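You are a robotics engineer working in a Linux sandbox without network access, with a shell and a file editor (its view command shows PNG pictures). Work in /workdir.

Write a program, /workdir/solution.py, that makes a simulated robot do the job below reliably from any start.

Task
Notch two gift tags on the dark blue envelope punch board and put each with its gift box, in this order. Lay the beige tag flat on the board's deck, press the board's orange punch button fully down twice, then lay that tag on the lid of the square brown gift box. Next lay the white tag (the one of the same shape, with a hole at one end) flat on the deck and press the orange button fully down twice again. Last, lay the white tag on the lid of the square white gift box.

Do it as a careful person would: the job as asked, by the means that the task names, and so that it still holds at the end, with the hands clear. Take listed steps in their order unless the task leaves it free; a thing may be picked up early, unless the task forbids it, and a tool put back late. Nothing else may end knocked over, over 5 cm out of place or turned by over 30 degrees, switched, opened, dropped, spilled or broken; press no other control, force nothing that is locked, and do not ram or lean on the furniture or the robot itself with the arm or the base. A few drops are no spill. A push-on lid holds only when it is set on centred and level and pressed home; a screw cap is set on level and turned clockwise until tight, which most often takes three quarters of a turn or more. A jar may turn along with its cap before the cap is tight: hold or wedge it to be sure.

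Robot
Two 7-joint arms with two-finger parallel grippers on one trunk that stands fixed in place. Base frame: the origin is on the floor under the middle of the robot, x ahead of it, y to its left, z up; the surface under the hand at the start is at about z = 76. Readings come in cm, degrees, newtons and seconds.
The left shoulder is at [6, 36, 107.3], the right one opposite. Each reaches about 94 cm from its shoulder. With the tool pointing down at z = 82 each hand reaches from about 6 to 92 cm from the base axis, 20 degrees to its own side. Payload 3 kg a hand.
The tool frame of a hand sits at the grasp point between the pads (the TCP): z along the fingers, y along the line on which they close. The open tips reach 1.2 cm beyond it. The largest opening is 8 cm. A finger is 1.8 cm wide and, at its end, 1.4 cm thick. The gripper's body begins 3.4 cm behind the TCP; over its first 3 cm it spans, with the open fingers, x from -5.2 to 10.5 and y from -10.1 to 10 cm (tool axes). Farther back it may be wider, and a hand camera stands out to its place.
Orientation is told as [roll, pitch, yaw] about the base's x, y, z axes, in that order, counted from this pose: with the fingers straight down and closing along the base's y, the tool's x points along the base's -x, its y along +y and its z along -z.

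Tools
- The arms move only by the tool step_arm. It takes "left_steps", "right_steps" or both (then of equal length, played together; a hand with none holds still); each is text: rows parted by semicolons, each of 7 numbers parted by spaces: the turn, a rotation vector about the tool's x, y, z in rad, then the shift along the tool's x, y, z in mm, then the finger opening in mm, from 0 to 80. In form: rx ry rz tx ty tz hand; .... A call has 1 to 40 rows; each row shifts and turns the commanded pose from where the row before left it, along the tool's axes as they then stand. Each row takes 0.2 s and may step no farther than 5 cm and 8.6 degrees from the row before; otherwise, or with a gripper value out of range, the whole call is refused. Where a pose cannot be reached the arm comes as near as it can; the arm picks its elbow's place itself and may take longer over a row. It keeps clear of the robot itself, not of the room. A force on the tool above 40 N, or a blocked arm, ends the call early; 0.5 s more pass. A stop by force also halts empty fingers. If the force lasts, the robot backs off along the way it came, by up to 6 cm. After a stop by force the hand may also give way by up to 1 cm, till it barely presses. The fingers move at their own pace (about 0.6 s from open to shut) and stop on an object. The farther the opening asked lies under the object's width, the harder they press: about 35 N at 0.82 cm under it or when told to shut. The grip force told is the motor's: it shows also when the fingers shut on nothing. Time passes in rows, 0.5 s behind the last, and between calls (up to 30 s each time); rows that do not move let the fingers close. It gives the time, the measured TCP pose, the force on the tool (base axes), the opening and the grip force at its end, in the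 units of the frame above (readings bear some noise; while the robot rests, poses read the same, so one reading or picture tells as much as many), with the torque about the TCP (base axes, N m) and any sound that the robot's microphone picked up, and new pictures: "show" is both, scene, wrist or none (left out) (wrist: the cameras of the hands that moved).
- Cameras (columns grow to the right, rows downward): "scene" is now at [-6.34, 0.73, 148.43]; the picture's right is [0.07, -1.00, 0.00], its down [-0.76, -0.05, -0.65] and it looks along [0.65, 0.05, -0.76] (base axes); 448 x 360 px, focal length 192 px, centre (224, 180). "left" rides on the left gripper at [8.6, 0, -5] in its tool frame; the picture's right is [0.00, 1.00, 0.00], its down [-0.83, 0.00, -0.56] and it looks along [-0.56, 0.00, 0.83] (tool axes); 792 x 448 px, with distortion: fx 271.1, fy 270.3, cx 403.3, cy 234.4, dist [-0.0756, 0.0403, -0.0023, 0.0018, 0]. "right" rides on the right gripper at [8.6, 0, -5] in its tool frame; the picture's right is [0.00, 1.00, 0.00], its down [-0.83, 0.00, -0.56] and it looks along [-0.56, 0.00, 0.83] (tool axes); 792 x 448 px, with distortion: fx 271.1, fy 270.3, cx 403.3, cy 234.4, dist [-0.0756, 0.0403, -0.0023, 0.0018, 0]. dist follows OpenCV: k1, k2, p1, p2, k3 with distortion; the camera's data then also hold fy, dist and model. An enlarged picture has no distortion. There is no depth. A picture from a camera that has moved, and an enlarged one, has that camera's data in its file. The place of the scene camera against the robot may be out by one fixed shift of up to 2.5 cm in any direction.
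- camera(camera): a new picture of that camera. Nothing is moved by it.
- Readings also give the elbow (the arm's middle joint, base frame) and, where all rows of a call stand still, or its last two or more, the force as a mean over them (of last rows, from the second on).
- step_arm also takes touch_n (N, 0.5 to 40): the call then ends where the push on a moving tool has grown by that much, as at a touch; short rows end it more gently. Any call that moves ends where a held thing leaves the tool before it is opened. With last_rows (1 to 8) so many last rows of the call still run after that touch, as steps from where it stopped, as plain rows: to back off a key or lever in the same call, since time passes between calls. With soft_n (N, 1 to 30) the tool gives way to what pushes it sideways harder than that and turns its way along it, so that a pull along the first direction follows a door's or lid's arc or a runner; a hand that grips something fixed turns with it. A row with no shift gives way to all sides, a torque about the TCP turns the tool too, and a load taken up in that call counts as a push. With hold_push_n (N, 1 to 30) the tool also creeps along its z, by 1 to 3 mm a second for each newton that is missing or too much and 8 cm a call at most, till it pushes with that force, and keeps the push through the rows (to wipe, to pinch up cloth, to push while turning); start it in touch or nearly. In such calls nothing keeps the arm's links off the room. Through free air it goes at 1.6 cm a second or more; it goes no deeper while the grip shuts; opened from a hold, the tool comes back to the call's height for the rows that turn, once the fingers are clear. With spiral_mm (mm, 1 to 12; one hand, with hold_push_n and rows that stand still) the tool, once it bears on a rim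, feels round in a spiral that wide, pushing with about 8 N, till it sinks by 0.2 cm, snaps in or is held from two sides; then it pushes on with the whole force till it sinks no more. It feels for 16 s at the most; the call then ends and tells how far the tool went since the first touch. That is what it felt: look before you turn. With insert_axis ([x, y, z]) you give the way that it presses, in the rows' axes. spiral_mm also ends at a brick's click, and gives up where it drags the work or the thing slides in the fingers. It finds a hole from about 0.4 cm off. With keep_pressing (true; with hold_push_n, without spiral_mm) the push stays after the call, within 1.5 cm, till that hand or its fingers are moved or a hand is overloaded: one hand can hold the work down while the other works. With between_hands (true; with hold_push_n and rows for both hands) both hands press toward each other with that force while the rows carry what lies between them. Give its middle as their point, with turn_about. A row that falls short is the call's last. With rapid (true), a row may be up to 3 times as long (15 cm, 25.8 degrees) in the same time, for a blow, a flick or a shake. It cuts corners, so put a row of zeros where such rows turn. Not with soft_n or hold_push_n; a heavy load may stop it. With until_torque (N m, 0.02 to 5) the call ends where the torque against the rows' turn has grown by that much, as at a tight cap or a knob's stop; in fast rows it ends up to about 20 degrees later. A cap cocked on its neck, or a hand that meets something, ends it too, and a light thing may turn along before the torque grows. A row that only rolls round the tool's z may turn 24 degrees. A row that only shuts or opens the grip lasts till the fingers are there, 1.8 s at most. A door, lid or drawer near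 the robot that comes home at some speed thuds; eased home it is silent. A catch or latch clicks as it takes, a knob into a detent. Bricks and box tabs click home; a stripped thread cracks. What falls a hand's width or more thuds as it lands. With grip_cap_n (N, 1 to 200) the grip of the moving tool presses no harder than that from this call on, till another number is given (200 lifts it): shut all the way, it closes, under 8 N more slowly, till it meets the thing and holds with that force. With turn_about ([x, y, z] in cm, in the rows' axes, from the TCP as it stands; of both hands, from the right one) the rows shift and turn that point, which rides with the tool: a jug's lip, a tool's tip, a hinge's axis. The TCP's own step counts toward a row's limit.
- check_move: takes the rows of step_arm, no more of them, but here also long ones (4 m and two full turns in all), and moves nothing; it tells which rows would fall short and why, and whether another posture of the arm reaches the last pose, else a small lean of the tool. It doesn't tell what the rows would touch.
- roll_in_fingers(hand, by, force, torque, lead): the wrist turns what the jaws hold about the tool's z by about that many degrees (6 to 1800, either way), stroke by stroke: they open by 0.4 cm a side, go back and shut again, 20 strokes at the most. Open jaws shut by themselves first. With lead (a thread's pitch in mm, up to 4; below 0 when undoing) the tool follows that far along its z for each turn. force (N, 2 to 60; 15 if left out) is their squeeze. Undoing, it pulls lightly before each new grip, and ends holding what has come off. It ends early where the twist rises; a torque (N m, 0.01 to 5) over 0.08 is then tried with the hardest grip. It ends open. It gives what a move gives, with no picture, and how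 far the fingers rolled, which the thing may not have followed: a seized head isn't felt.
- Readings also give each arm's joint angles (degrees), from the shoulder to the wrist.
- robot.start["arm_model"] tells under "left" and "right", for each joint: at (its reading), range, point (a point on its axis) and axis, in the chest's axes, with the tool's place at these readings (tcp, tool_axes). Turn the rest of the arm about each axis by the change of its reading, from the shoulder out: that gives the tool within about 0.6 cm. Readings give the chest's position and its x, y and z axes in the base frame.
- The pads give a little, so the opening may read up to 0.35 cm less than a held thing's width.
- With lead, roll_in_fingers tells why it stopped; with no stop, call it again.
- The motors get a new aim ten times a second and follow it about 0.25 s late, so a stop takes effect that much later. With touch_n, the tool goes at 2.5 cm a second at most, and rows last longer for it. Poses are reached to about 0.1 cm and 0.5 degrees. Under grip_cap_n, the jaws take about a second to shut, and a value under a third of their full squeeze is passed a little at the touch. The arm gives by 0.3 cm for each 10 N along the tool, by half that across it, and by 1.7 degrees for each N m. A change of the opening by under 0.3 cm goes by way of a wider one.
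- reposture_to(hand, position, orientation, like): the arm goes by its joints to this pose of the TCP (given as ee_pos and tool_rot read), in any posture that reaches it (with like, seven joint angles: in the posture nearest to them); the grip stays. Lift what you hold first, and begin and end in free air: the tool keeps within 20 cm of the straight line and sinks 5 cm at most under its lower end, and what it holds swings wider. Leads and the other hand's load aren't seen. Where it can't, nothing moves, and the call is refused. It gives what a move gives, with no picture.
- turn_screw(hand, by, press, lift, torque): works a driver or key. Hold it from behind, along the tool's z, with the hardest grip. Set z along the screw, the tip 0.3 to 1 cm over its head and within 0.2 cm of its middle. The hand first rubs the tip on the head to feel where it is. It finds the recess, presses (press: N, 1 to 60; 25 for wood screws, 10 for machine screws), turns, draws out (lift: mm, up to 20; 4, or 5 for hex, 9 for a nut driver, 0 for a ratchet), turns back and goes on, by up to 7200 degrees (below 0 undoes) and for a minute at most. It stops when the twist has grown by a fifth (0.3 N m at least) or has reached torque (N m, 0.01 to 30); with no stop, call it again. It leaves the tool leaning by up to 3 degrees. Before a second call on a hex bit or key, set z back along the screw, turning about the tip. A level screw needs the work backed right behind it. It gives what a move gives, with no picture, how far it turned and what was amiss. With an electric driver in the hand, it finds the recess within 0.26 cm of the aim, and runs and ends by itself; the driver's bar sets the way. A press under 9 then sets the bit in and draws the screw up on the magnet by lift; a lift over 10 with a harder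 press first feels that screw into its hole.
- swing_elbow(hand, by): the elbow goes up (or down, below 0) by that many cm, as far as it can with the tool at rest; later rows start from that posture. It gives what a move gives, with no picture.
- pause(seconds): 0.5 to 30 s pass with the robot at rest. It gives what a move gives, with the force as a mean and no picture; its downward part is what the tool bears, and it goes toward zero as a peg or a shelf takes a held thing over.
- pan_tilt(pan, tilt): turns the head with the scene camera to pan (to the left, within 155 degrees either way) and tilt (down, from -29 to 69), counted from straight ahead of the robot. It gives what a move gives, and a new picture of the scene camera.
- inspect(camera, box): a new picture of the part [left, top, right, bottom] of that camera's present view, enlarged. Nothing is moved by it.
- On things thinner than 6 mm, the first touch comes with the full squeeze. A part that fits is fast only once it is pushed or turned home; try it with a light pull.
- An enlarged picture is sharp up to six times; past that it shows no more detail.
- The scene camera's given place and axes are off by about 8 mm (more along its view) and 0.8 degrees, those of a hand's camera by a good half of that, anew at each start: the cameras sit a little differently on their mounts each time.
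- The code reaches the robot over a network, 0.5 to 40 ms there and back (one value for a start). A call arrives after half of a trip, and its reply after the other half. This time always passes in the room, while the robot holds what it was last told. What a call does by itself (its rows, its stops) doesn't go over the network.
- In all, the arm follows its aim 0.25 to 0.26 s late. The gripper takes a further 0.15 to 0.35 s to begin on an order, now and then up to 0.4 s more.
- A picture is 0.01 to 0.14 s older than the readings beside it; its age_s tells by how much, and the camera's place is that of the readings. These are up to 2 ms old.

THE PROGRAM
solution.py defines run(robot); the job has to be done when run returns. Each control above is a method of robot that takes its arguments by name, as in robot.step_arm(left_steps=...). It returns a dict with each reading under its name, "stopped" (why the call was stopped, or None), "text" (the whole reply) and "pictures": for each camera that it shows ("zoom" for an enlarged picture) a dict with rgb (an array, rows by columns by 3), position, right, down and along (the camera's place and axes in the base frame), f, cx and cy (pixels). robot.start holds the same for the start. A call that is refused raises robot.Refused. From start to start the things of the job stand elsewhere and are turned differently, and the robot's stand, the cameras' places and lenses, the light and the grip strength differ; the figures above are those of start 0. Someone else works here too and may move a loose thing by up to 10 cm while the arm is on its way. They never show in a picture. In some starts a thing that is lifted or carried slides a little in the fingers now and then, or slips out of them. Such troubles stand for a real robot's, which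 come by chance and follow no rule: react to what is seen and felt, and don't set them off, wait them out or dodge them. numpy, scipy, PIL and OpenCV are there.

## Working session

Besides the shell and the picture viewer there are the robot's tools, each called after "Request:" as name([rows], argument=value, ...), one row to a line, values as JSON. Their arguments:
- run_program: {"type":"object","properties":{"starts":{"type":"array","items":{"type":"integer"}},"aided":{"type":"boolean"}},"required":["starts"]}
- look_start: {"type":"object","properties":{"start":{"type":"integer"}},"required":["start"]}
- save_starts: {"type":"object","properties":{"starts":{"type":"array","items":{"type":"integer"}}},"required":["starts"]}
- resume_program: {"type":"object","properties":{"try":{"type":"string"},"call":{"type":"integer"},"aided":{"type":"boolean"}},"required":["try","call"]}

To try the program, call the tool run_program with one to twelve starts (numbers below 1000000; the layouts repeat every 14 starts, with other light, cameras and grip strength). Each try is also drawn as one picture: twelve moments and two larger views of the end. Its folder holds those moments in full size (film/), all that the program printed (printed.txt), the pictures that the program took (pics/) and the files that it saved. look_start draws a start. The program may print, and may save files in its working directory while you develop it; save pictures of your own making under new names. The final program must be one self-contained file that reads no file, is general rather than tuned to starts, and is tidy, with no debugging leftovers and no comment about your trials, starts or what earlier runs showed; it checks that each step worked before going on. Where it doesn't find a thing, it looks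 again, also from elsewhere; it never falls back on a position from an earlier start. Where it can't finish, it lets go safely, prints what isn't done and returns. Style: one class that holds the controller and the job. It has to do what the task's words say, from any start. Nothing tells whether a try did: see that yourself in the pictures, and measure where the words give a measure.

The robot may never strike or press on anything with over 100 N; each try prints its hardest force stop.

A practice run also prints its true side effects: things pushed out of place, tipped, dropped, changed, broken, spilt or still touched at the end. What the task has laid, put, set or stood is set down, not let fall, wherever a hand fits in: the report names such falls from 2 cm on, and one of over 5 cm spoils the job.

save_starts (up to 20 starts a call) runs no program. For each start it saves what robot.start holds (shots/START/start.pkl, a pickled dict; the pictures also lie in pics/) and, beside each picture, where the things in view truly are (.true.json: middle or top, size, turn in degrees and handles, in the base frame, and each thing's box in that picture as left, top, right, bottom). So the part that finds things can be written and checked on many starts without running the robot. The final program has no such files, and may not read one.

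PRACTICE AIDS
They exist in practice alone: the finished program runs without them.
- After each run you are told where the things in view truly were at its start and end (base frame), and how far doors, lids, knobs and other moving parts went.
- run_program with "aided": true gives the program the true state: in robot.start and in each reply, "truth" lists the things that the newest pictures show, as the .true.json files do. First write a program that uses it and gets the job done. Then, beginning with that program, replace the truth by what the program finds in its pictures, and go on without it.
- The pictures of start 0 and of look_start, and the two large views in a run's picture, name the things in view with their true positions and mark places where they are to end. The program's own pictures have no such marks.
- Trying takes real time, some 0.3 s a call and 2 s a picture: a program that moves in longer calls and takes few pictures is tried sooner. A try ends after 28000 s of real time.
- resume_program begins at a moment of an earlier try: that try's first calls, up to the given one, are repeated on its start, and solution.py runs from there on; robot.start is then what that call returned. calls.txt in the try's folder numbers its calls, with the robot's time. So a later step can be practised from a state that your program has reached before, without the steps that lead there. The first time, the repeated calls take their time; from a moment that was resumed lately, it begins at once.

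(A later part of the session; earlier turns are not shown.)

Request:
run_program(starts=[1000,1001,1002,1003,1004,1005,1006])

```text
start 1000: the program ran to its end; ended at 331 s after 145 calls; force stops 0; side effects: none; picture: runs/019_start1000/film.png
truly, at the start (base frame, cm): chipboard tag middle [48.3, 0.1, 76.1], turned 98.0 degrees; punch board deck top [74.0, 0.3, 77.2], turned -90.0 degrees; orange punch button middle [82.5, -1.7, 79.1], slid to -0.0 (shut 0.0, open 0.8); brown gift box lid top [55.0, -14.0, 79.7], turned -90.0 degrees; chipboard tag middle [52.2, 19.5, 76.1], turned 119.0 degrees; white gift box lid top [55.0, -27.0, 79.7], turned -90.0 degrees; gift box lid middle [55.0, -27.0, 78.9], turned -90.0 degrees; gift box lid middle [55.0, -14.0, 78.9], turned -90.0 degrees; gift box middle [55.0, -27.0, 77.7], turned -90.0 degrees; circle punch lever middle [69.7, -32.6, 80.2], turned to -0.0 degrees (shut 0.0, open 7.0); gift box middle [55.0, -14.0, 77.7], turned -90.0 degrees; circle punch middle [70.3, -32.5, 77.5], turned -86.0 degrees; card square middle [70.4, 33.5, 76.3]; heart punch lever middle [70.4, -43.5, 80.3], turned to -0.0 degrees (shut 0.0, open 7.0); scoring tool middle [79.7, -18.0, 76.7], turned 13.0 degrees; craft mat middle [78.1, 31.5, 76.1], turned -86.0 degrees
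truly, at the end (base frame, cm): chipboard tag middle [54.8, -13.9, 79.8], turned 0.0 degrees; punch board deck top [74.0, 0.3, 77.2], turned -90.0 degrees; orange punch button middle [82.5, -1.7, 79.1], slid to -0.0 (shut 0.0, open 0.8); brown gift box lid top [55.0, -14.0, 79.7], turned -90.0 degrees; chipboard tag middle [54.8, -26.9, 79.8], turned 0.0 degrees; white gift box lid top [55.0, -27.0, 79.7], turned -90.0 degrees; gift box lid middle [55.0, -27.0, 78.9], turned -90.0 degrees; gift box middle [55.0, -27.0, 77.7], turned -90.0 degrees; card square middle [50.0, 55.0, 76.0]; gift box lid middle [55.0, -14.0, 78.9], turned -90.0 degrees; gift box middle [55.0, -14.0, 77.7], turned -90.0 degrees; circle punch lever middle [69.7, -32.6, 80.2], turned to -0.0 degrees (shut 0.0, open 7.0); heart punch lever middle [70.4, -43.5, 80.3], turned to -0.0 degrees (shut 0.0, open 7.0); card square middle [70.4, 33.5, 76.3]; circle punch middle [70.3, -32.5, 77.5], turned -86.0 degrees; heart punch middle [70.8, -43.5, 77.5], turned -95.0 degrees
truly, parts that move: orange punch button slides from 0 (shut) to 8 (open) mm: -0 at the start, -0 to 8 on the way, -0 at the end; circle punch lever turns from 0 (shut) to 7 (open) degrees: -0 at the start, -0 to -0 on the way, -0 at the end; heart punch lever turns from 0 (shut) to 7 (open) degrees: -0 at the start, -0 to -0 on the way, -0 at the end; kitchen scale tare button slides from 0 (shut) to 2 (open) mm: -0 at the start, -0 to -0 on the way, -0 at the end; flower embosser lever turns from 0 (shut) to 7 (open) degrees: -0 at the start, -0 to -0 on the way, -0 at the end
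Both tags are notched and lie on their boxes.

start 1001: the program ran to its end; ended at 259 s after 134 calls; force stops 0; side effects: none; picture: runs/019_start1001/film.png
truly, at the start (base frame, cm): chipboard tag middle [47.0, -3.1, 76.1], turned 54.0 degrees; punch board deck top [69.0, 0.3, 77.2], turned -90.0 degrees; orange punch button middle [77.5, -1.7, 79.1], slid to -0.0 (shut 0.0, open 0.8); brown gift box lid top [50.0, -14.0, 79.7], turned -90.0 degrees; chipboard tag middle [49.5, 10.6, 76.1], turned -106.0 degrees; white gift box lid top [50.0, -27.0, 79.7], turned -90.0 degrees; circle punch lever middle [64.7, -32.6, 80.2], turned to -0.0 degrees (shut 0.0, open 7.0); heart punch lever middle [65.4, -43.4, 80.3], turned to -0.0 degrees (shut 0.0, open 7.0); circle punch middle [65.4, -32.5, 77.5], turned -86.0 degrees; gift box lid middle [50.0, -27.0, 78.9], turned -90.0 degrees; heart punch middle [65.9, -43.5, 77.5], turned -95.0 degrees; gift box middle [50.0, -27.0, 77.7], turned -90.0 degrees; flower embosser lever middle [66.3, -55.1, 80.8], turned to -0.0 degrees (shut 0.0, open 7.0); gift box lid middle [50.0, -14.0, 78.9], turned -90.0 degrees; green ink pad lid middle [81.8, -36.0, 77.7], turned to -0.0 degrees (shut 0.0, open 180.0); scoring tool middle [74.7, -17.9, 76.7], turned 13.0 degrees
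truly, at the end (base frame, cm): chipboard tag middle [49.9, -14.1, 79.8], turned 0.0 degrees; punch board deck top [69.0, 0.3, 77.2], turned -90.0 degrees; orange punch button middle [77.4, -1.7, 79.1], slid to -0.0 (shut 0.0, open 0.8); brown gift box lid top [50.0, -14.0, 79.7], turned -90.0 degrees; chipboard tag middle [49.8, -27.1, 79.8], turned -180.0 degrees; white gift box lid top [50.0, -27.0, 79.7], turned -90.0 degrees; gift box lid middle [50.0, -27.0, 78.9], turned -90.0 degrees; gift box middle [50.0, -27.0, 77.7], turned -90.0 degrees; card square middle [45.0, 55.0, 76.0]; circle punch lever middle [64.7, -32.6, 80.2], turned to -0.0 degrees (shut 0.0, open 7.0); gift box lid middle [50.0, -14.0, 78.9], turned -90.0 degrees; heart punch lever middle [65.4, -43.4, 80.3], turned to -0.0 degrees (shut 0.0, open 7.0); gift box middle [50.0, -14.0, 77.7], turned -90.0 degrees; card square middle [65.4, 33.6, 76.3]; circle punch middle [65.4, -32.5, 77.5], turned -86.0 degrees; heart punch middle [65.9, -43.5, 77.5], turned -95.0 degrees
truly, parts that move: orange punch button slides from 0 (shut) to 8 (open) mm: -0 at the start, -0 to 8 on the way, -0 at the end; circle punch lever turns from 0 (shut) to 7 (open) degrees: -0 at the start, -0 to -0 on the way, -0 at the end; heart punch lever turns from 0 (shut) to 7 (open) degrees: -0 at the start, -0 to -0 on the way, -0 at the end; flower embosser lever turns from 0 (shut) to 7 (open) degrees: -0 at the start, -0 to -0 on the way, -0 at the end; green ink pad lid turns from 0 (shut) to 180 (open) degrees: -0 at the start, -0 to -0 on the way, -0 at the end; kitchen scale tare button slides from 0 (shut) to 2 (open) mm: -0 at the start, -0 to -0 on the way, -0 at the end
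Both tags are notched and lie on their boxes.

start 1002: the program ran to its end; ended at 286 s after 137 calls; force stops 0; side effects: none; picture: runs/019_start1002/film.png
truly, at the start (base frame, cm): chipboard tag middle [46.1, 2.4, 76.1], turned -17.0 degrees; punch board deck top [74.0, 0.3, 77.2], turned -90.0 degrees; orange punch button middle [82.5, -1.7, 79.1], slid to -0.0 (shut 0.0, open 0.8); brown gift box lid top [55.0, -14.0, 79.7], turned -90.0 degrees; chipboard tag middle [57.3, 8.8, 76.1], turned 10.0 degrees; white gift box lid top [55.0, -27.0, 79.7], turned -90.0 degrees; gift box lid middle [55.0, -27.0, 78.9], turned -90.0 degrees; gift box middle [55.0, -27.0, 77.7], turned -90.0 degrees; gift box lid middle [55.0, -14.0, 78.9], turned -90.0 degrees; gift box middle [55.0, -14.0, 77.7], turned -90.0 degrees; circle punch lever middle [69.7, -32.6, 80.2], turned to -0.0 degrees (shut 0.0, open 7.0); circle punch middle [70.4, -32.5, 77.5], turned -86.0 degrees; heart punch lever middle [70.4, -43.4, 80.3], turned to -0.0 degrees (shut 0.0, open 7.0); heart punch middle [70.9, -43.5, 77.5], turned -95.0 degrees; scoring tool middle [79.7, -17.9, 76.7], turned 13.0 degrees; card square middle [70.4, 33.6, 76.3]
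truly, at the end (base frame, cm): chipboard tag middle [55.1, -13.8, 79.8], turned -180.0 degrees; punch board deck top [73.9, 0.3, 77.2], turned -90.0 degrees; brown gift box lid top [55.0, -14.0, 79.7], turned -90.0 degrees; chipboard tag middle [55.1, -27.2, 79.8], turned 180.0 degrees; white gift box lid top [55.0, -27.0, 79.7], turned -90.0 degrees; gift box lid middle [55.0, -27.0, 78.9], turned -90.0 degrees; gift box middle [55.0, -27.0, 77.7], turned -90.0 degrees; card square middle [50.0, 55.0, 76.0]; gift box lid middle [55.0, -14.0, 78.9], turned -90.0 degrees; gift box middle [55.0, -14.0, 77.7], turned -90.0 degrees; circle punch lever middle [69.7, -32.6, 80.2], turned to -0.0 degrees (shut 0.0, open 7.0); heart punch lever middle [70.4, -43.4, 80.3], turned to -0.0 degrees (shut 0.0, open 7.0); card square middle [70.4, 33.6, 76.3]; circle punch middle [70.4, -32.5, 77.5], turned -86.0 degrees; heart punch middle [70.9, -43.5, 77.5], turned -95.0 degrees; kitchen scale tare button middle [66.8, 57.9, 77.9], slid to -0.0 (shut 0.0, open 0.2)
truly, parts that move: orange punch button slides from 0 (shut) to 8 (open) mm: -0 at the start, -0 to 8 on the way, -0 at the end; circle punch lever turns from 0 (shut) to 7 (open) degrees: -0 at the start, -0 to -0 on the way, -0 at the end; heart punch lever turns from 0 (shut) to 7 (open) degrees: -0 at the start, -0 to -0 on the way, -0 at the end; flower embosser lever turns from 0 (shut) to 7 (open) degrees: -0 at the start, -0 to -0 on the way, -0 at the end; kitchen scale tare button slides from 0 (shut) to 2 (open) mm: -0 at the start, -0 to -0 on the way, -0 at the end; green ink pad lid turns from 0 (shut) to 180 (open) degrees: -0 at the start, -0 to -0 on the way, -0 at the end
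Both tags are notched and lie on their boxes.

start 1003: the program ran to its end; ended at 299 s after 148 calls; force stops 0; side effects: none; picture: runs/019_start1003/film.png
truly, at the start (base frame, cm): chipboard tag middle [45.4, -7.3, 76.1], turned 87.0 degrees; punch board deck top [74.0, 0.3, 77.2], turned -90.0 degrees; orange punch button middle [82.5, -1.7, 79.1], slid to -0.0 (shut 0.0, open 0.8); brown gift box lid top [55.0, -14.0, 79.7], turned -90.0 degrees; chipboard tag middle [53.0, 12.6, 76.1], turned 42.0 degrees; white gift box lid top [55.0, -27.0, 79.7], turned -90.0 degrees; card square middle [70.4, 33.6, 76.3]; gift box lid middle [55.0, -14.0, 78.9], turned -90.0 degrees; gift box lid middle [55.0, -27.0, 78.9], turned -90.0 degrees; gift box middle [55.0, -14.0, 77.7], turned -90.0 degrees; craft mat middle [78.1, 31.5, 76.1], turned -86.0 degrees; gift box middle [55.0, -27.0, 77.7], turned -90.0 degrees; card square middle [84.4, 35.1, 76.3]; circle punch lever middle [69.7, -32.6, 80.2], turned to -0.0 degrees (shut 0.0, open 7.0); envelope punch board middle [76.6, -1.8, 77.5], turned -90.0 degrees; ruler middle [79.0, 45.5, 76.1], turned 2.0 degrees
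truly, at the end (base frame, cm): chipboard tag middle [54.9, -14.1, 79.8], turned 0.0 degrees; punch board deck top [74.0, 0.3, 77.2], turned -90.0 degrees; orange punch button middle [82.4, -1.7, 79.1], slid to -0.0 (shut 0.0, open 0.8); brown gift box lid top [55.0, -14.0, 79.7], turned -90.0 degrees; chipboard tag middle [54.7, -27.2, 79.8], turned 180.0 degrees; white gift box lid top [55.0, -27.0, 79.7], turned -90.0 degrees; gift box lid middle [55.0, -27.0, 78.9], turned -90.0 degrees; gift box middle [55.0, -27.0, 77.7], turned -90.0 degrees; card square middle [50.0, 55.0, 76.0]; gift box lid middle [55.0, -14.0, 78.9], turned -90.0 degrees; gift box middle [55.0, -14.0, 77.7], turned -90.0 degrees; circle punch lever middle [69.7, -32.6, 80.2], turned to -0.0 degrees (shut 0.0, open 7.0); heart punch lever middle [70.4, -43.4, 80.3], turned to -0.0 degrees (shut 0.0, open 7.0); circle punch middle [70.4, -32.5, 77.5], turned -86.0 degrees; card square middle [70.4, 33.6, 76.3]; heart punch middle [70.9, -43.5, 77.5], turned -95.0 degrees
truly, parts that move: orange punch button slides from 0 (shut) to 8 (open) mm: -0 at the start, -0 to 8 on the way, -0 at the end; circle punch lever turns from 0 (shut) to 7 (open) degrees: -0 at the start, -0 to -0 on the way, -0 at the end; heart punch lever turns from 0 (shut) to 7 (open) degrees: -0 at the start, -0 to -0 on the way, -0 at the end; kitchen scale tare button slides from 0 (shut) to 2 (open) mm: -0 at the start, -0 to -0 on the way, -0 at the end; green ink pad lid turns from 0 (shut) to 180 (open) degrees: -0 at the start, -0 to -0 on the way, -0 at the end; flower embosser lever turns from 0 (shut) to 7 (open) degrees: -0 at the start, -0 to -0 on the way, -0 at the end
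Both tags are notched and lie on their boxes.

start 1004: the program ran to its end; ended at 324 s after 155 calls; force stops 0; side effects: none; picture: runs/019_start1004/film.png
truly, at the start (base frame, cm): chipboard tag middle [65.7, 2.6, 76.1], turned -77.0 degrees; punch board deck top [79.0, 0.3, 77.2], turned -90.0 degrees; orange punch button middle [87.5, -1.7, 79.1], slid to -0.0 (shut 0.0, open 0.8); brown gift box lid top [60.0, -14.0, 79.7], turned -90.0 degrees; chipboard tag middle [51.9, 4.7, 76.1], turned -111.0 degrees; white gift box lid top [60.0, -27.0, 79.7], turned -90.0 degrees; gift box lid middle [60.0, -27.0, 78.9], turned -90.0 degrees; gift box middle [60.0, -27.0, 77.7], turned -90.0 degrees; gift box lid middle [60.0, -14.0, 78.9], turned -90.0 degrees; gift box middle [60.0, -14.0, 77.7], turned -90.0 degrees; circle punch lever middle [74.7, -32.6, 80.2], turned to -0.0 degrees (shut 0.0, open 7.0); card square middle [75.4, 33.5, 76.3]; circle punch middle [75.3, -32.5, 77.5], turned -86.0 degrees; craft mat middle [83.1, 31.5, 76.1], turned -86.0 degrees; heart punch lever middle [75.4, -43.5, 80.3], turned to -0.0 degrees (shut 0.0, open 7.0); heart punch middle [75.8, -43.5, 77.5], turned -95.0 degrees
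truly, at the end (base frame, cm): chipboard tag middle [59.9, -13.9, 79.8], turned -180.0 degrees; punch board deck top [79.0, 0.3, 77.2], turned -90.0 degrees; brown gift box lid top [60.0, -14.0, 79.7], turned -90.0 degrees; chipboard tag middle [59.8, -27.2, 79.8], turned -180.0 degrees; white gift box lid top [60.0, -27.0, 79.7], turned -90.0 degrees; gift box lid middle [60.0, -27.0, 78.9], turned -90.0 degrees; gift box middle [60.0, -27.0, 77.7], turned -90.0 degrees; card square middle [55.0, 55.0, 76.0]; gift box lid middle [60.0, -14.0, 78.9], turned -90.0 degrees; gift box middle [60.0, -14.0, 77.7], turned -90.0 degrees; circle punch lever middle [74.7, -32.6, 80.2], turned to -0.0 degrees (shut 0.0, open 7.0); heart punch lever middle [75.4, -43.5, 80.3], turned to -0.0 degrees (shut 0.0, open 7.0)
truly, parts that move: orange punch button slides from 0 (shut) to 8 (open) mm: -0 at the start, -0 to 8 on the way, -0 at the end; circle punch lever turns from 0 (shut) to 7 (open) degrees: -0 at the start, -0 to -0 on the way, -0 at the end; heart punch lever turns from 0 (shut) to 7 (open) degrees: -0 at the start, -0 to -0 on the way, -0 at the end; flower embosser lever turns from 0 (shut) to 7 (open) degrees: -0 at the start, -0 to -0 on the way, -0 at the end
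Both tags are notched and lie on their boxes.

start 1005: the program ran to its end; ended at 307 s after 153 calls; force stops 0; side effects: none; picture: runs/019_start1005/film.png
truly, at the start (base frame, cm): chipboard tag middle [54.6, 1.9, 76.1], turned -73.0 degrees; punch board deck top [79.0, 0.3, 77.2], turned -90.0 degrees; orange punch button middle [87.5, -1.7, 79.1], slid to -0.0 (shut 0.0, open 0.8); brown gift box lid top [60.0, -14.0, 79.7], turned -90.0 degrees; chipboard tag middle [46.1, 9.6, 76.1], turned 112.0 degrees; white gift box lid top [60.0, -27.0, 79.7], turned -90.0 degrees; gift box lid middle [60.0, -27.0, 78.9], turned -90.0 degrees; gift box middle [60.0, -27.0, 77.7], turned -90.0 degrees; circle punch lever middle [74.7, -32.6, 80.2], turned to -0.0 degrees (shut 0.0, open 7.0); gift box lid middle [60.0, -14.0, 78.9], turned -90.0 degrees; gift box middle [60.0, -14.0, 77.7], turned -90.0 degrees; circle punch middle [75.3, -32.5, 77.5], turned -86.0 degrees; heart punch lever middle [75.4, -43.5, 80.3], turned to -0.0 degrees (shut 0.0, open 7.0); heart punch middle [75.8, -43.5, 77.5], turned -95.0 degrees; scoring tool middle [84.7, -18.0, 76.7], turned 13.0 degrees; flower embosser lever middle [76.3, -55.1, 80.8], turned to -0.0 degrees (shut 0.0, open 7.0)
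truly, at the end (base frame, cm): chipboard tag middle [59.9, -14.3, 79.8], turned -180.0 degrees; punch board deck top [79.0, 0.3, 77.2], turned -90.0 degrees; orange punch button middle [87.4, -1.7, 79.1], slid to -0.0 (shut 0.0, open 0.8); brown gift box lid top [60.0, -14.0, 79.7], turned -90.0 degrees; chipboard tag middle [59.8, -27.1, 79.8], turned 0.0 degrees; white gift box lid top [60.0, -27.0, 79.7], turned -90.0 degrees; gift box lid middle [60.0, -27.0, 78.9], turned -90.0 degrees; gift box middle [60.0, -27.0, 77.7], turned -90.0 degrees; card square middle [55.0, 55.0, 76.0]; gift box lid middle [60.0, -14.0, 78.9], turned -90.0 degrees; gift box middle [60.0, -14.0, 77.7], turned -90.0 degrees; circle punch lever middle [74.7, -32.6, 80.2], turned to -0.0 degrees (shut 0.0, open 7.0); heart punch lever middle [75.4, -43.5, 80.3], turned to -0.0 degrees (shut 0.0, open 7.0)
truly, parts that move: orange punch button slides from 0 (shut) to 8 (open) mm: -0 at the start, -0 to 8 on the way, -0 at the end; circle punch lever turns from 0 (shut) to 7 (open) degrees: -0 at the start, -0 to -0 on the way, -0 at the end; heart punch lever turns from 0 (shut) to 7 (open) degrees: -0 at the start, -0 to -0 on the way, -0 at the end; flower embosser lever turns from 0 (shut) to 7 (open) degrees: -0 at the start, -0 to -0 on the way, -0 at the end
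Both tags are notched and lie on their boxes.

start 1006: the program ran to its end; ended at 269 s after 135 calls; force stops 0; side effects: none; picture: runs/019_start1006/film.png
truly, at the start (base frame, cm): chipboard tag middle [53.2, 6.1, 76.1], turned 38.0 degrees; punch board deck top [69.0, 0.3, 77.2], turned -90.0 degrees; orange punch button middle [77.5, -1.7, 79.1], slid to -0.0 (shut 0.0, open 0.8); brown gift box lid top [50.0, -14.0, 79.7], turned -90.0 degrees; chipboard tag middle [41.0, 8.4, 76.1], turned 103.0 degrees; white gift box lid top [50.0, -27.0, 79.7], turned -90.0 degrees; circle punch lever middle [64.7, -32.6, 80.2], turned to -0.0 degrees (shut 0.0, open 7.0); circle punch middle [65.3, -32.5, 77.5], turned -86.0 degrees; gift box lid middle [50.0, -27.0, 78.9], turned -90.0 degrees; heart punch lever middle [65.4, -43.5, 80.3], turned to -0.0 degrees (shut 0.0, open 7.0); gift box middle [50.0, -27.0, 77.7], turned -90.0 degrees; scoring tool middle [74.7, -18.0, 76.7], turned 13.0 degrees; gift box lid middle [50.0, -14.0, 78.9], turned -90.0 degrees; heart punch middle [65.8, -43.5, 77.5], turned -95.0 degrees; gift box middle [50.0, -14.0, 77.7], turned -90.0 degrees; green ink pad lid middle [81.8, -36.0, 77.7], turned to -0.0 degrees (shut 0.0, open 180.0)
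truly, at the end (base frame, cm): chipboard tag middle [49.8, -13.9, 79.8], turned -1.0 degrees; punch board deck top [69.0, 0.3, 77.2], turned -90.0 degrees; orange punch button middle [77.4, -1.7, 79.1], slid to -0.0 (shut 0.0, open 0.8); brown gift box lid top [50.0, -14.0, 79.7], turned -90.0 degrees; chipboard tag middle [49.8, -26.9, 79.8], turned 0.0 degrees; white gift box lid top [50.0, -27.0, 79.7], turned -90.0 degrees; gift box lid middle [50.0, -27.0, 78.9], turned -90.0 degrees; gift box middle [50.0, -27.0, 77.7], turned -90.0 degrees; card square middle [45.0, 55.0, 76.0]; circle punch lever middle [64.7, -32.6, 80.2], turned to -0.0 degrees (shut 0.0, open 7.0); gift box lid middle [50.0, -14.0, 78.9], turned -90.0 degrees; heart punch lever middle [65.4, -43.5, 80.3], turned to -0.0 degrees (shut 0.0, open 7.0); gift box middle [50.0, -14.0, 77.7], turned -90.0 degrees; circle punch middle [65.3, -32.5, 77.5], turned -86.0 degrees; card square middle [65.4, 33.6, 76.3]; heart punch middle [65.8, -43.5, 77.5], turned -95.0 degrees
truly, parts that move: orange punch button slides from 0 (shut) to 8 (open) mm: -0 at the start, -0 to 8 on the way, -0 at the end; circle punch lever turns from 0 (shut) to 7 (open) degrees: -0 at the start, -0 to -0 on the way, -0 at the end; heart punch lever turns from 0 (shut) to 7 (open) degrees: -0 at the start, -0 to -0 on the way, -0 at the end; green ink pad lid turns from 0 (shut) to 180 (open) degrees: -0 at the start, -0 to -0 on the way, -0 at the end; kitchen scale tare button slides from 0 (shut) to 2 (open) mm: -0 at the start, -0 to -0 on the way, -0 at the end; flower embosser lever turns from 0 (shut) to 7 (open) degrees: -0 at the start, -0 to -0 on the way, -0 at the end
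Both tags are notched and lie on their boxes.
```

View /workdir/runs/019_start1000/film.png

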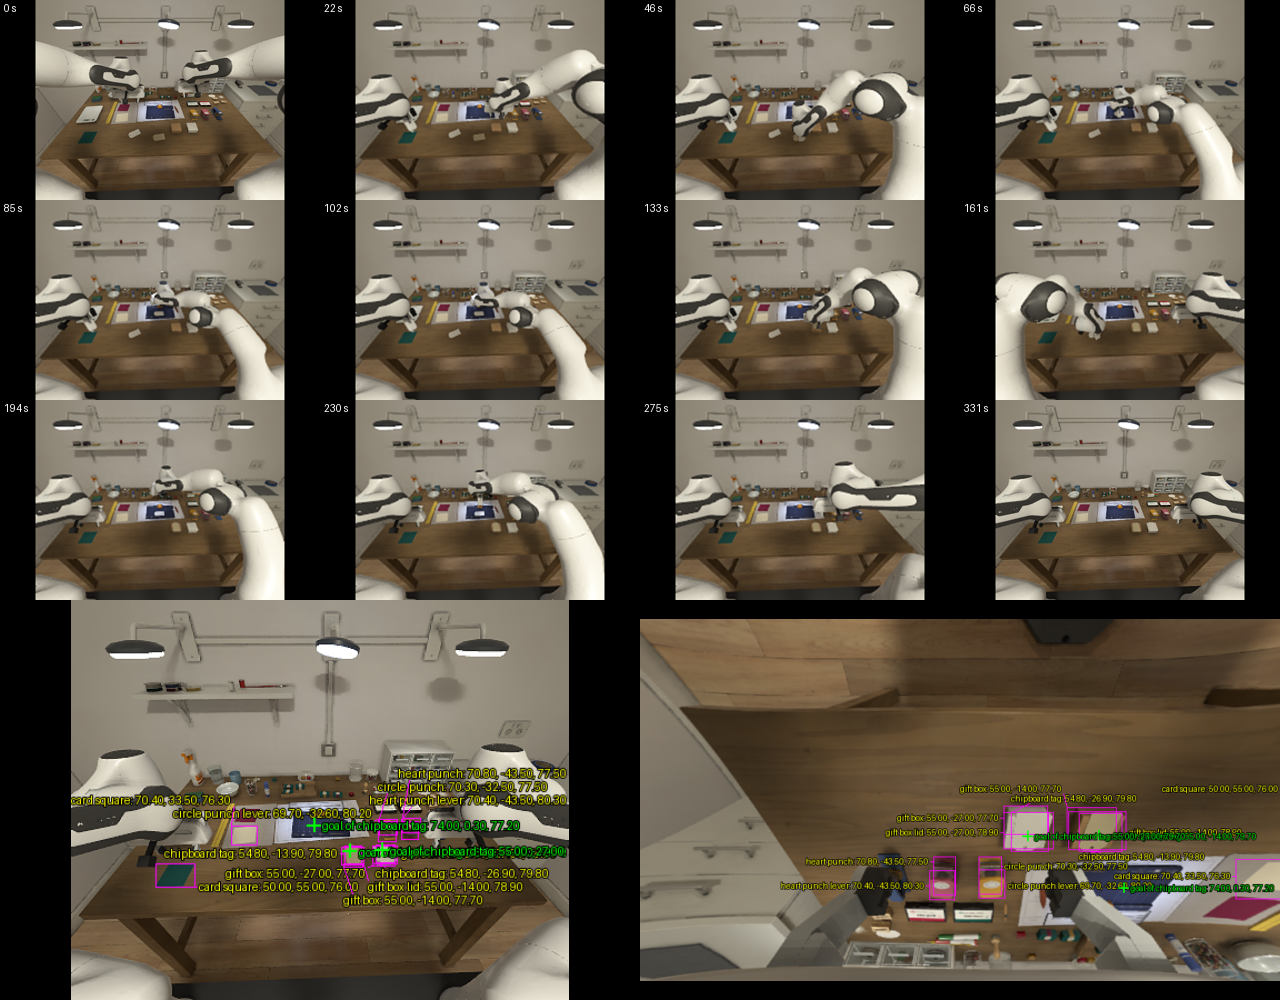

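```bash
cd /workdir && ls runs/019_start1000 runs/019_start1000/film | head -40; head -c 1500 runs/019_start1000/calls.txt; echo; wc runs/019_start1000/calls.txt
```

```text
runs/019_start1000:
calls.txt
film
film.png
pics
printed.txt
solution.py

runs/019_start1000/film:
00_0s.png
01_22s.png
02_46s.png
03_66s.png
04_85s.png
05_102s.png
06_133s.png
07_161s.png
08_194s.png
09_230s.png
10_275s.png
11_331s.png
1 2.0 s step_arm
2 4.2 s step_arm
3 4.2 s camera
4 7.9 s step_arm
5 7.9 s camera
6 9.9 s step_arm
7 9.9 s camera
8 11.8 s step_arm
9 11.8 s camera
10 15.4 s step_arm
11 15.4 s camera
12 17.4 s step_arm
13 17.5 s camera
14 19.8 s step_arm
15 19.8 s camera
16 22.5 s step_arm
17 22.5 s camera
18 25.6 s step_arm
19 25.6 s camera
20 29.1 s step_arm
21 29.1 s camera
22 33.1 s step_arm
23 33.1 s camera
24 40.3 s step_arm
25 40.3 s camera
26 44.8 s step_arm
27 45.9 s step_arm
28 45.9 s camera
29 46.7 s step_arm
30 53.2 s step_arm
31 54.8 s step_arm
32 57.2 s step_arm
33 59.5 s step_arm
34 64.5 s step_arm
35 65.6 s step_arm
36 67.3 s step_arm
37 68.6 s step_arm
38 68.6 s camera
39 73.0 s step_arm
40 73.0 s camera
41 79.4 s step_arm
42 80.9 s step_arm
43 85.1 s step_arm
44 87.1 s step_arm
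45 88.2 s step_arm
46 89.3 s step_arm
47 90.4 s step_arm
48 91.5 s step_arm
49 93.4 s step_arm
50 96.7 s step_arm
51 98.6 s step_arm
52 99.7 s step_arm
53 100.8 s step_arm
54 101.9 s step_arm
55 103.0 s step_arm
56 105.0 s step_arm
57 106.6 s step_arm
58 110.3 s step_arm
59 110.3 s camera
60 113.7 s step_arm
61 113.7 s camera
62 117.2 s step_arm
63 118.3 s step_arm
64 118.3 s camera
65 119.2 s step_arm
66 124.7 s step_arm
67 126.4 s step_arm
68 128.4 s step_arm
69 132.7 s step_arm
70 132.8 s camera
71 133.6 s step_arm
72 136.5 s step_arm
73 137.6 s step_arm
74 139.1 s step_arm
75 140.6 s step_arm
76 140.6 s camera
77 145.8 s step_arm
78 147.9 s step_arm
79 147.9 s camera
80 152.7 s step_arm
81 153.6 s
 145  580 2810 runs/019_start1000/calls.txt
```

Request:
run_program(starts=[1007,1008,1009,1010,1011,1012,1013])

```text
start 1007: the program ran to its end; ended at 581 s after 240 calls; force stops 0; side effects: none; picture: runs/020_start1007/film.png
truly, at the start (base frame, cm): chipboard tag middle [45.4, -4.4, 76.1], turned -115.0 degrees; punch board deck top [74.0, 5.3, 77.2], turned -90.0 degrees; orange punch button middle [82.5, 3.3, 79.1], slid to -0.0 (shut 0.0, open 0.8); brown gift box lid top [55.0, -9.0, 79.7], turned -90.0 degrees; chipboard tag middle [44.0, 18.2, 76.1], turned -90.0 degrees; white gift box lid top [55.0, -22.0, 79.7], turned -90.0 degrees; gift box lid middle [55.0, -22.0, 78.9], turned -90.0 degrees; gift box lid middle [55.0, -9.0, 78.9], turned -90.0 degrees; gift box middle [55.0, -22.0, 77.7], turned -90.0 degrees; gift box middle [55.0, -9.0, 77.7], turned -90.0 degrees; card square middle [70.4, 38.5, 76.3]; circle punch lever middle [69.7, -27.6, 80.2], turned to -0.0 degrees (shut 0.0, open 7.0); craft mat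 middle [78.1, 36.5, 76.1], turned -86.0 degrees; circle punch middle [70.3, -27.5, 77.5], turned -86.0 degrees; heart punch lever middle [70.4, -38.5, 80.3], turned to -0.0 degrees (shut 0.0, open 7.0); envelope punch board middle [76.6, 3.2, 77.5], turned -90.0 degrees
truly, at the end (base frame, cm): chipboard tag middle [55.0, -9.0, 79.8], turned 180.0 degrees; punch board deck top [73.9, 5.3, 77.2], turned -90.0 degrees; orange punch button middle [82.4, 3.3, 79.1], slid to -0.0 (shut 0.0, open 0.8); brown gift box lid top [55.0, -9.0, 79.7], turned -90.0 degrees; chipboard tag middle [54.8, -22.3, 79.8], turned -180.0 degrees; white gift box lid top [55.0, -22.2, 79.7], turned -90.0 degrees; gift box lid middle [55.0, -22.2, 78.9], turned -90.0 degrees; gift box middle [55.0, -22.1, 77.7], turned -90.0 degrees; card square middle [50.0, 60.0, 76.0]; heart punch lever middle [70.4, -38.5, 80.3], turned to -0.0 degrees (shut 0.0, open 7.0); circle punch lever middle [69.7, -27.6, 80.2], turned to -0.0 degrees (shut 0.0, open 7.0); gift box lid middle [55.0, -9.0, 78.9], turned -90.0 degrees; flower embosser lever middle [71.3, -50.1, 80.8], turned to -0.0 degrees (shut 0.0, open 7.0); card square middle [70.4, 38.5, 76.3]; gift box middle [55.0, -9.0, 77.7], turned -90.0 degrees; heart punch middle [70.8, -38.5, 77.5], turned -95.0 degrees
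truly, parts that move: orange punch button slides from 0 (shut) to 8 (open) mm: -0 at the start, -0 to 8 on the way, -0 at the end; circle punch lever turns from 0 (shut) to 7 (open) degrees: -0 at the start, -0 to -0 on the way, -0 at the end; heart punch lever turns from 0 (shut) to 7 (open) degrees: -0 at the start, -0 to -0 on the way, -0 at the end; flower embosser lever turns from 0 (shut) to 7 (open) degrees: -0 at the start, -0 to -0 on the way, -0 at the end; green ink pad lid turns from 0 (shut) to 180 (open) degrees: -0 at the start, -0 to -0 on the way, -0 at the end
Both tags are notched and lie on their boxes.

start 1008: the program ran to its end; ended at 407 s after 200 calls; force stops 0; side effects: none; picture: runs/020_start1008/film.png
truly, at the start (base frame, cm): chipboard tag middle [54.1, 9.9, 76.1], turned 116.0 degrees; punch board deck top [74.0, 0.3, 77.2], turned -90.0 degrees; orange punch button middle [82.5, -1.7, 79.1], slid to -0.0 (shut 0.0, open 0.8); brown gift box lid top [55.0, -14.0, 79.7], turned -90.0 degrees; chipboard tag middle [55.1, 22.4, 76.1], turned -168.0 degrees; white gift box lid top [55.0, -27.0, 79.7], turned -90.0 degrees; gift box lid middle [55.0, -27.0, 78.9], turned -90.0 degrees; gift box lid middle [55.0, -14.0, 78.9], turned -90.0 degrees; gift box middle [55.0, -27.0, 77.7], turned -90.0 degrees; gift box middle [55.0, -14.0, 77.7], turned -90.0 degrees; card square middle [70.4, 33.6, 76.3]; craft mat middle [78.1, 31.5, 76.1], turned -86.0 degrees; circle punch lever middle [69.7, -32.6, 80.2], turned to -0.0 degrees (shut 0.0, open 7.0); envelope punch board middle [76.6, -1.8, 77.5], turned -90.0 degrees; circle punch middle [70.4, -32.5, 77.5], turned -86.0 degrees; grid paper pad middle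 [79.9, -1.5, 76.2], turned -86.0 degrees
truly, at the end (base frame, cm): chipboard tag middle [54.8, -13.9, 79.8], turned 0.0 degrees; punch board deck top [73.9, 0.3, 77.2], turned -90.0 degrees; orange punch button middle [82.4, -1.7, 79.1], slid to -0.0 (shut 0.0, open 0.8); brown gift box lid top [55.0, -14.1, 79.7], turned -90.0 degrees; chipboard tag middle [54.5, -26.8, 79.8], turned -1.0 degrees; white gift box lid top [55.0, -27.0, 79.7], turned -90.0 degrees; gift box lid middle [55.0, -27.0, 78.9], turned -90.0 degrees; gift box middle [55.0, -27.0, 77.7], turned -90.0 degrees; card square middle [50.0, 55.0, 76.0]; gift box lid middle [55.0, -14.1, 78.9], turned -90.0 degrees; gift box middle [55.0, -14.0, 77.7], turned -90.0 degrees; circle punch lever middle [69.7, -32.6, 80.2], turned to -0.0 degrees (shut 0.0, open 7.0); heart punch lever middle [70.4, -43.4, 80.3], turned to -0.0 degrees (shut 0.0, open 7.0); card square middle [70.4, 33.6, 76.3]; circle punch middle [70.4, -32.5, 77.5], turned -86.0 degrees; kitchen scale tare button middle [66.8, 57.9, 77.9], slid to -0.0 (shut 0.0, open 0.2)
truly, parts that move: orange punch button slides from 0 (shut) to 8 (open) mm: -0 at the start, -0 to 8 on the way, -0 at the end; circle punch lever turns from 0 (shut) to 7 (open) degrees: -0 at the start, -0 to -0 on the way, -0 at the end; heart punch lever turns from 0 (shut) to 7 (open) degrees: -0 at the start, -0 to -0 on the way, -0 at the end; kitchen scale tare button slides from 0 (shut) to 2 (open) mm: -0 at the start, -0 to -0 on the way, -0 at the end; flower embosser lever turns from 0 (shut) to 7 (open) degrees: -0 at the start, -0 to -0 on the way, -0 at the end
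Both tags are notched and lie on their boxes.

start 1009: the program ran to its end; ended at 281 s after 134 calls; force stops 0; side effects: none; picture: runs/020_start1009/film.png
truly, at the start (base frame, cm): chipboard tag middle [42.7, 6.6, 76.1], turned -31.0 degrees; punch board deck top [69.0, 0.3, 77.2], turned -90.0 degrees; orange punch button middle [77.5, -1.7, 79.1], slid to -0.0 (shut 0.0, open 0.8); brown gift box lid top [50.0, -14.0, 79.7], turned -90.0 degrees; chipboard tag middle [52.0, 30.2, 76.1], turned 107.0 degrees; white gift box lid top [50.0, -27.0, 79.7], turned -90.0 degrees; gift box lid middle [50.0, -27.0, 78.9], turned -90.0 degrees; gift box lid middle [50.0, -14.0, 78.9], turned -90.0 degrees; gift box middle [50.0, -27.0, 77.7], turned -90.0 degrees; circle punch lever middle [64.7, -32.6, 80.2], turned to -0.0 degrees (shut 0.0, open 7.0); gift box middle [50.0, -14.0, 77.7], turned -90.0 degrees; circle punch middle [65.4, -32.5, 77.5], turned -86.0 degrees; scoring tool middle [74.7, -17.9, 76.7], turned 13.0 degrees; heart punch lever middle [65.4, -43.4, 80.3], turned to -0.0 degrees (shut 0.0, open 7.0); heart punch middle [65.9, -43.5, 77.5], turned -95.0 degrees; envelope punch board middle [71.6, -1.8, 77.5], turned -90.0 degrees
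truly, at the end (base frame, cm): chipboard tag middle [49.9, -14.2, 79.8], turned 180.0 degrees; punch board deck top [69.0, 0.3, 77.2], turned -90.0 degrees; orange punch button middle [77.4, -1.7, 79.1], slid to -0.0 (shut 0.0, open 0.8); brown gift box lid top [50.0, -13.9, 79.7], turned -90.0 degrees; chipboard tag middle [49.7, -27.0, 79.8], turned -1.0 degrees; white gift box lid top [50.0, -27.1, 79.7], turned -90.0 degrees; gift box lid middle [50.0, -27.1, 78.9], turned -90.0 degrees; gift box middle [50.0, -27.1, 77.7], turned -90.0 degrees; card square middle [45.0, 55.0, 76.0]; circle punch lever middle [64.7, -32.6, 80.2], turned to -0.0 degrees (shut 0.0, open 7.0); gift box lid middle [50.0, -13.9, 78.9], turned -90.0 degrees; heart punch lever middle [65.4, -43.4, 80.3], turned to -0.0 degrees (shut 0.0, open 7.0); gift box middle [50.0, -14.0, 77.7], turned -90.0 degrees; circle punch middle [65.4, -32.5, 77.5], turned -86.0 degrees; card square middle [65.4, 33.6, 76.3]; heart punch middle [65.9, -43.5, 77.5], turned -95.0 degrees
truly, parts that move: orange punch button slides from 0 (shut) to 8 (open) mm: -0 at the start, -0 to 8 on the way, -0 at the end; circle punch lever turns from 0 (shut) to 7 (open) degrees: -0 at the start, -0 to -0 on the way, -0 at the end; heart punch lever turns from 0 (shut) to 7 (open) degrees: -0 at the start, -0 to -0 on the way, -0 at the end; kitchen scale tare button slides from 0 (shut) to 2 (open) mm: -0 at the start, -0 to -0 on the way, -0 at the end; flower embosser lever turns from 0 (shut) to 7 (open) degrees: -0 at the start, -0 to -0 on the way, -0 at the end
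Both tags are notched and lie on their boxes.

start 1010: the program ran to its end; ended at 295 s after 142 calls; force stops 0; side effects: none; picture: runs/020_start1010/film.png
truly, at the start (base frame, cm): chipboard tag middle [56.5, 12.5, 76.1], turned 67.0 degrees; punch board deck top [79.0, 5.3, 77.2], turned -90.0 degrees; orange punch button middle [87.5, 3.3, 79.1], slid to -0.0 (shut 0.0, open 0.8); brown gift box lid top [60.0, -9.0, 79.7], turned -90.0 degrees; chipboard tag middle [56.8, 22.5, 76.1], turned 173.0 degrees; white gift box lid top [60.0, -22.0, 79.7], turned -90.0 degrees; gift box lid middle [60.0, -22.0, 78.9], turned -90.0 degrees; gift box lid middle [60.0, -9.0, 78.9], turned -90.0 degrees; gift box middle [60.0, -22.0, 77.7], turned -90.0 degrees; gift box middle [60.0, -9.0, 77.7], turned -90.0 degrees; circle punch lever middle [74.7, -27.6, 80.2], turned to -0.0 degrees (shut 0.0, open 7.0); circle punch middle [75.3, -27.5, 77.5], turned -86.0 degrees; card square middle [75.4, 38.5, 76.3]; scoring tool middle [84.7, -13.0, 76.7], turned 13.0 degrees; heart punch lever middle [75.4, -38.5, 80.3], turned to -0.0 degrees (shut 0.0, open 7.0); craft mat middle [83.1, 36.5, 76.1], turned -86.0 degrees
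truly, at the end (base frame, cm): chipboard tag middle [60.1, -8.8, 79.8], turned 0.0 degrees; punch board deck top [79.0, 5.3, 77.2], turned -90.0 degrees; orange punch button middle [87.4, 3.3, 79.1], slid to -0.0 (shut 0.0, open 0.8); brown gift box lid top [60.0, -9.0, 79.7], turned -90.0 degrees; chipboard tag middle [59.8, -22.0, 79.8], turned 0.0 degrees; white gift box lid top [60.0, -22.0, 79.7], turned -90.0 degrees; gift box lid middle [60.0, -22.0, 78.9], turned -90.0 degrees; gift box middle [60.0, -22.0, 77.7], turned -90.0 degrees; card square middle [55.0, 60.0, 76.0]; gift box lid middle [60.0, -9.0, 78.9], turned -90.0 degrees; heart punch lever middle [75.4, -38.5, 80.3], turned to -0.0 degrees (shut 0.0, open 7.0); circle punch lever middle [74.7, -27.6, 80.2], turned to -0.0 degrees (shut 0.0, open 7.0)
truly, parts that move: orange punch button slides from 0 (shut) to 8 (open) mm: -0 at the start, -0 to 8 on the way, -0 at the end; circle punch lever turns from 0 (shut) to 7 (open) degrees: -0 at the start, -0 to -0 on the way, -0 at the end; heart punch lever turns from 0 (shut) to 7 (open) degrees: -0 at the start, -0 to -0 on the way, -0 at the end; kitchen scale tare button slides from 0 (shut) to 2 (open) mm: -0 at the start, -0 to -0 on the way, -0 at the end; flower embosser lever turns from 0 (shut) to 7 (open) degrees: -0 at the start, -0 to -0 on the way, -0 at the end
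Both tags are notched and lie on their boxes.

start 1011: the program ran to its end; ended at 369 s after 182 calls; force stops 0; side effects: none; picture: runs/020_start1011/film.png
truly, at the start (base frame, cm): chipboard tag middle [52.0, 12.7, 76.1], turned 75.0 degrees; punch board deck top [79.0, 0.3, 77.2], turned -90.0 degrees; brown gift box lid top [60.0, -14.0, 79.7], turned -90.0 degrees; chipboard tag middle [61.3, 23.6, 76.1], turned -5.0 degrees; white gift box lid top [60.0, -27.0, 79.7], turned -90.0 degrees; gift box lid middle [60.0, -27.0, 78.9], turned -90.0 degrees; gift box lid middle [60.0, -14.0, 78.9], turned -90.0 degrees; gift box middle [60.0, -27.0, 77.7], turned -90.0 degrees; gift box middle [60.0, -14.0, 77.7], turned -90.0 degrees; card square middle [75.4, 33.5, 76.3]; circle punch lever middle [74.7, -32.6, 80.2], turned to -0.0 degrees (shut 0.0, open 7.0); card square middle [55.0, 55.0, 76.0]; craft mat middle [83.1, 31.5, 76.1], turned -86.0 degrees; circle punch middle [75.3, -32.5, 77.5], turned -86.0 degrees; heart punch lever middle [75.4, -43.5, 80.3], turned to -0.0 degrees (shut 0.0, open 7.0)
truly, at the end (base frame, cm): chipboard tag middle [59.9, -13.9, 79.8], turned 0.0 degrees; punch board deck top [78.9, 0.3, 77.2], turned -90.0 degrees; brown gift box lid top [60.0, -14.0, 79.7], turned -90.0 degrees; chipboard tag middle [59.5, -27.0, 79.8], turned 180.0 degrees; white gift box lid top [60.0, -27.0, 79.7], turned -90.0 degrees; gift box lid middle [60.0, -27.0, 78.9], turned -90.0 degrees; gift box middle [60.0, -27.0, 77.7], turned -90.0 degrees; card square middle [55.0, 55.0, 76.0]; gift box lid middle [60.0, -14.0, 78.9], turned -90.0 degrees; gift box middle [60.0, -14.0, 77.7], turned -90.0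 degrees; circle punch lever middle [74.7, -32.6, 80.2], turned to -0.0 degrees (shut 0.0, open 7.0); heart punch lever middle [75.4, -43.5, 80.3], turned to -0.0 degrees (shut 0.0, open 7.0)
truly, parts that move: circle punch lever turns from 0 (shut) to 7 (open) degrees: -0 at the start, -0 to -0 on the way, -0 at the end; heart punch lever turns from 0 (shut) to 7 (open) degrees: -0 at the start, -0 to -0 on the way, -0 at the end; orange punch button slides from 0 (shut) to 8 (open) mm: -0 at the start, -0 to 8 on the way, -0 at the end; flower embosser lever turns from 0 (shut) to 7 (open) degrees: -0 at the start, -0 to -0 on the way, -0 at the end; kitchen scale tare button slides from 0 (shut) to 2 (open) mm: -0 at the start, -0 to -0 on the way, -0 at the end
Both tags are notched and lie on their boxes.

start 1012: the program ran to its end; ended at 273 s after 137 calls; force stops 0; side effects: none; picture: runs/020_start1012/film.png
truly, at the start (base frame, cm): chipboard tag middle [40.4, 7.8, 76.1], turned 140.0 degrees; punch board deck top [69.0, 0.3, 77.2], turned -90.0 degrees; orange punch button middle [77.5, -1.7, 79.1], slid to -0.0 (shut 0.0, open 0.8); brown gift box lid top [50.0, -14.0, 79.7], turned -90.0 degrees; chipboard tag middle [53.2, 12.6, 76.1], turned -97.0 degrees; white gift box lid top [50.0, -27.0, 79.7], turned -90.0 degrees; gift box lid middle [50.0, -27.0, 78.9], turned -90.0 degrees; gift box lid middle [50.0, -14.0, 78.9], turned -90.0 degrees; circle punch lever middle [64.7, -32.6, 80.2], turned to -0.0 degrees (shut 0.0, open 7.0); gift box middle [50.0, -27.0, 77.7], turned -90.0 degrees; gift box middle [50.0, -14.0, 77.7], turned -90.0 degrees; circle punch middle [65.4, -32.5, 77.5], turned -86.0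 degrees; scoring tool middle [74.7, -17.9, 76.7], turned 13.0 degrees; heart punch lever middle [65.4, -43.4, 80.3], turned to -0.0 degrees (shut 0.0, open 7.0); craft mat middle [73.1, 31.5, 76.1], turned -86.0 degrees; card square middle [65.4, 33.6, 76.3]
truly, at the end (base frame, cm): chipboard tag middle [50.0, -13.9, 79.8], turned 0.0 degrees; punch board deck top [68.9, 0.3, 77.2], turned -90.0 degrees; orange punch button middle [77.4, -1.7, 79.1], slid to -0.0 (shut 0.0, open 0.8); brown gift box lid top [50.0, -14.0, 79.7], turned -90.0 degrees; chipboard tag middle [49.8, -27.1, 79.8], turned 180.0 degrees; white gift box lid top [50.0, -27.0, 79.7], turned -90.0 degrees; gift box lid middle [50.0, -27.0, 78.9], turned -90.0 degrees; gift box middle [50.0, -27.0, 77.7], turned -90.0 degrees; card square middle [45.0, 55.0, 76.0]; circle punch lever middle [64.7, -32.6, 80.2], turned to -0.0 degrees (shut 0.0, open 7.0); heart punch lever middle [65.4, -43.4, 80.3], turned to -0.0 degrees (shut 0.0, open 7.0); gift box lid middle [50.0, -14.0, 78.9], turned -90.0 degrees; gift box middle [50.0, -14.0, 77.7], turned -90.0 degrees; card square middle [65.4, 33.6, 76.3]; circle punch middle [65.4, -32.5, 77.5], turned -86.0 degrees; heart punch middle [65.9, -43.5, 77.5], turned -95.0 degrees
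truly, parts that move: orange punch button slides from 0 (shut) to 8 (open) mm: -0 at the start, -0 to 8 on the way, -0 at the end; circle punch lever turns from 0 (shut) to 7 (open) degrees: -0 at the start, -0 to -0 on the way, -0 at the end; heart punch lever turns from 0 (shut) to 7 (open) degrees: -0 at the start, -0 to -0 on the way, -0 at the end; kitchen scale tare button slides from 0 (shut) to 2 (open) mm: -0 at the start, -0 to -0 on the way, -0 at the end; green ink pad lid turns from 0 (shut) to 180 (open) degrees: -0 at the start, -0 to -0 on the way, -0 at the end; flower embosser lever turns from 0 (shut) to 7 (open) degrees: -0 at the start, -0 to -0 on the way, -0 at the end
Both tags are notched and lie on their boxes.

start 1013: the program ran to its end; ended at 560 s after 254 calls; force stops 0; side effects: none; picture: runs/020_start1013/film.png
truly, at the start (base frame, cm): chipboard tag middle [51.2, -1.4, 76.1], turned -79.0 degrees; punch board deck top [74.0, 0.3, 77.2], turned -90.0 degrees; orange punch button middle [82.5, -1.7, 79.1], slid to -0.0 (shut 0.0, open 0.8); brown gift box lid top [55.0, -14.0, 79.7], turned -90.0 degrees; chipboard tag middle [60.2, 7.2, 76.1], turned 112.0 degrees; white gift box lid top [55.0, -27.0, 79.7], turned -90.0 degrees; gift box lid middle [55.0, -27.0, 78.9], turned -90.0 degrees; circle punch lever middle [69.7, -32.6, 80.2], turned to -0.0 degrees (shut 0.0, open 7.0); heart punch lever middle [70.4, -43.4, 80.3], turned to -0.0 degrees (shut 0.0, open 7.0); gift box middle [55.0, -27.0, 77.7], turned -90.0 degrees; circle punch middle [70.4, -32.5, 77.5], turned -86.0 degrees; heart punch middle [70.9, -43.5, 77.5], turned -95.0 degrees; card square middle [70.4, 33.6, 76.3];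 flower embosser lever middle [71.3, -55.1, 80.8], turned to -0.0 degrees (shut 0.0, open 7.0); envelope punch board middle [76.6, -1.8, 77.5], turned -90.0 degrees; gift box lid middle [55.0, -14.0, 78.9], turned -90.0 degrees
truly, at the end (base frame, cm): chipboard tag middle [55.1, -13.9, 79.8], turned -180.0 degrees; punch board deck top [73.7, 0.3, 77.2], turned -90.0 degrees; orange punch button middle [82.2, -1.6, 79.1], slid to -0.0 (shut 0.0, open 0.8); brown gift box lid top [55.2, -13.9, 79.7], turned -89.0 degrees; chipboard tag middle [55.1, -27.1, 79.8], turned 0.0 degrees; white gift box lid top [55.0, -27.0, 79.7], turned -90.0 degrees; gift box lid middle [55.0, -27.0, 78.9], turned -90.0 degrees; gift box middle [55.0, -27.0, 77.7], turned -90.0 degrees; card square middle [50.0, 55.0, 76.0]; gift box lid middle [55.2, -13.9, 78.9], turned -89.0 degrees; gift box middle [55.1, -14.0, 77.7], turned -89.0 degrees; circle punch lever middle [69.7, -32.6, 80.2], turned to -0.0 degrees (shut 0.0, open 7.0); heart punch lever middle [70.4, -43.4, 80.3], turned to -0.0 degrees (shut 0.0, open 7.0); card square middle [70.4, 33.6, 76.3]; circle punch middle [70.4, -32.5, 77.5], turned -86.0 degrees; kitchen scale tare button middle [66.8, 57.9, 77.9], slid to -0.0 (shut 0.0, open 0.2)
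truly, parts that move: orange punch button slides from 0 (shut) to 8 (open) mm: -0 at the start, -0 to 8 on the way, -0 at the end; circle punch lever turns from 0 (shut) to 7 (open) degrees: -0 at the start, -0 to -0 on the way, -0 at the end; heart punch lever turns from 0 (shut) to 7 (open) degrees: -0 at the start, -0 to -0 on the way, -0 at the end; flower embosser lever turns from 0 (shut) to 7 (open) degrees: -0 at the start, -0 to -0 on the way, -0 at the end; kitchen scale tare button slides from 0 (shut) to 2 (open) mm: -0 at the start, -0 to -0 on the way, -0 at the end
Both tags are notched and lie on their boxes.
```

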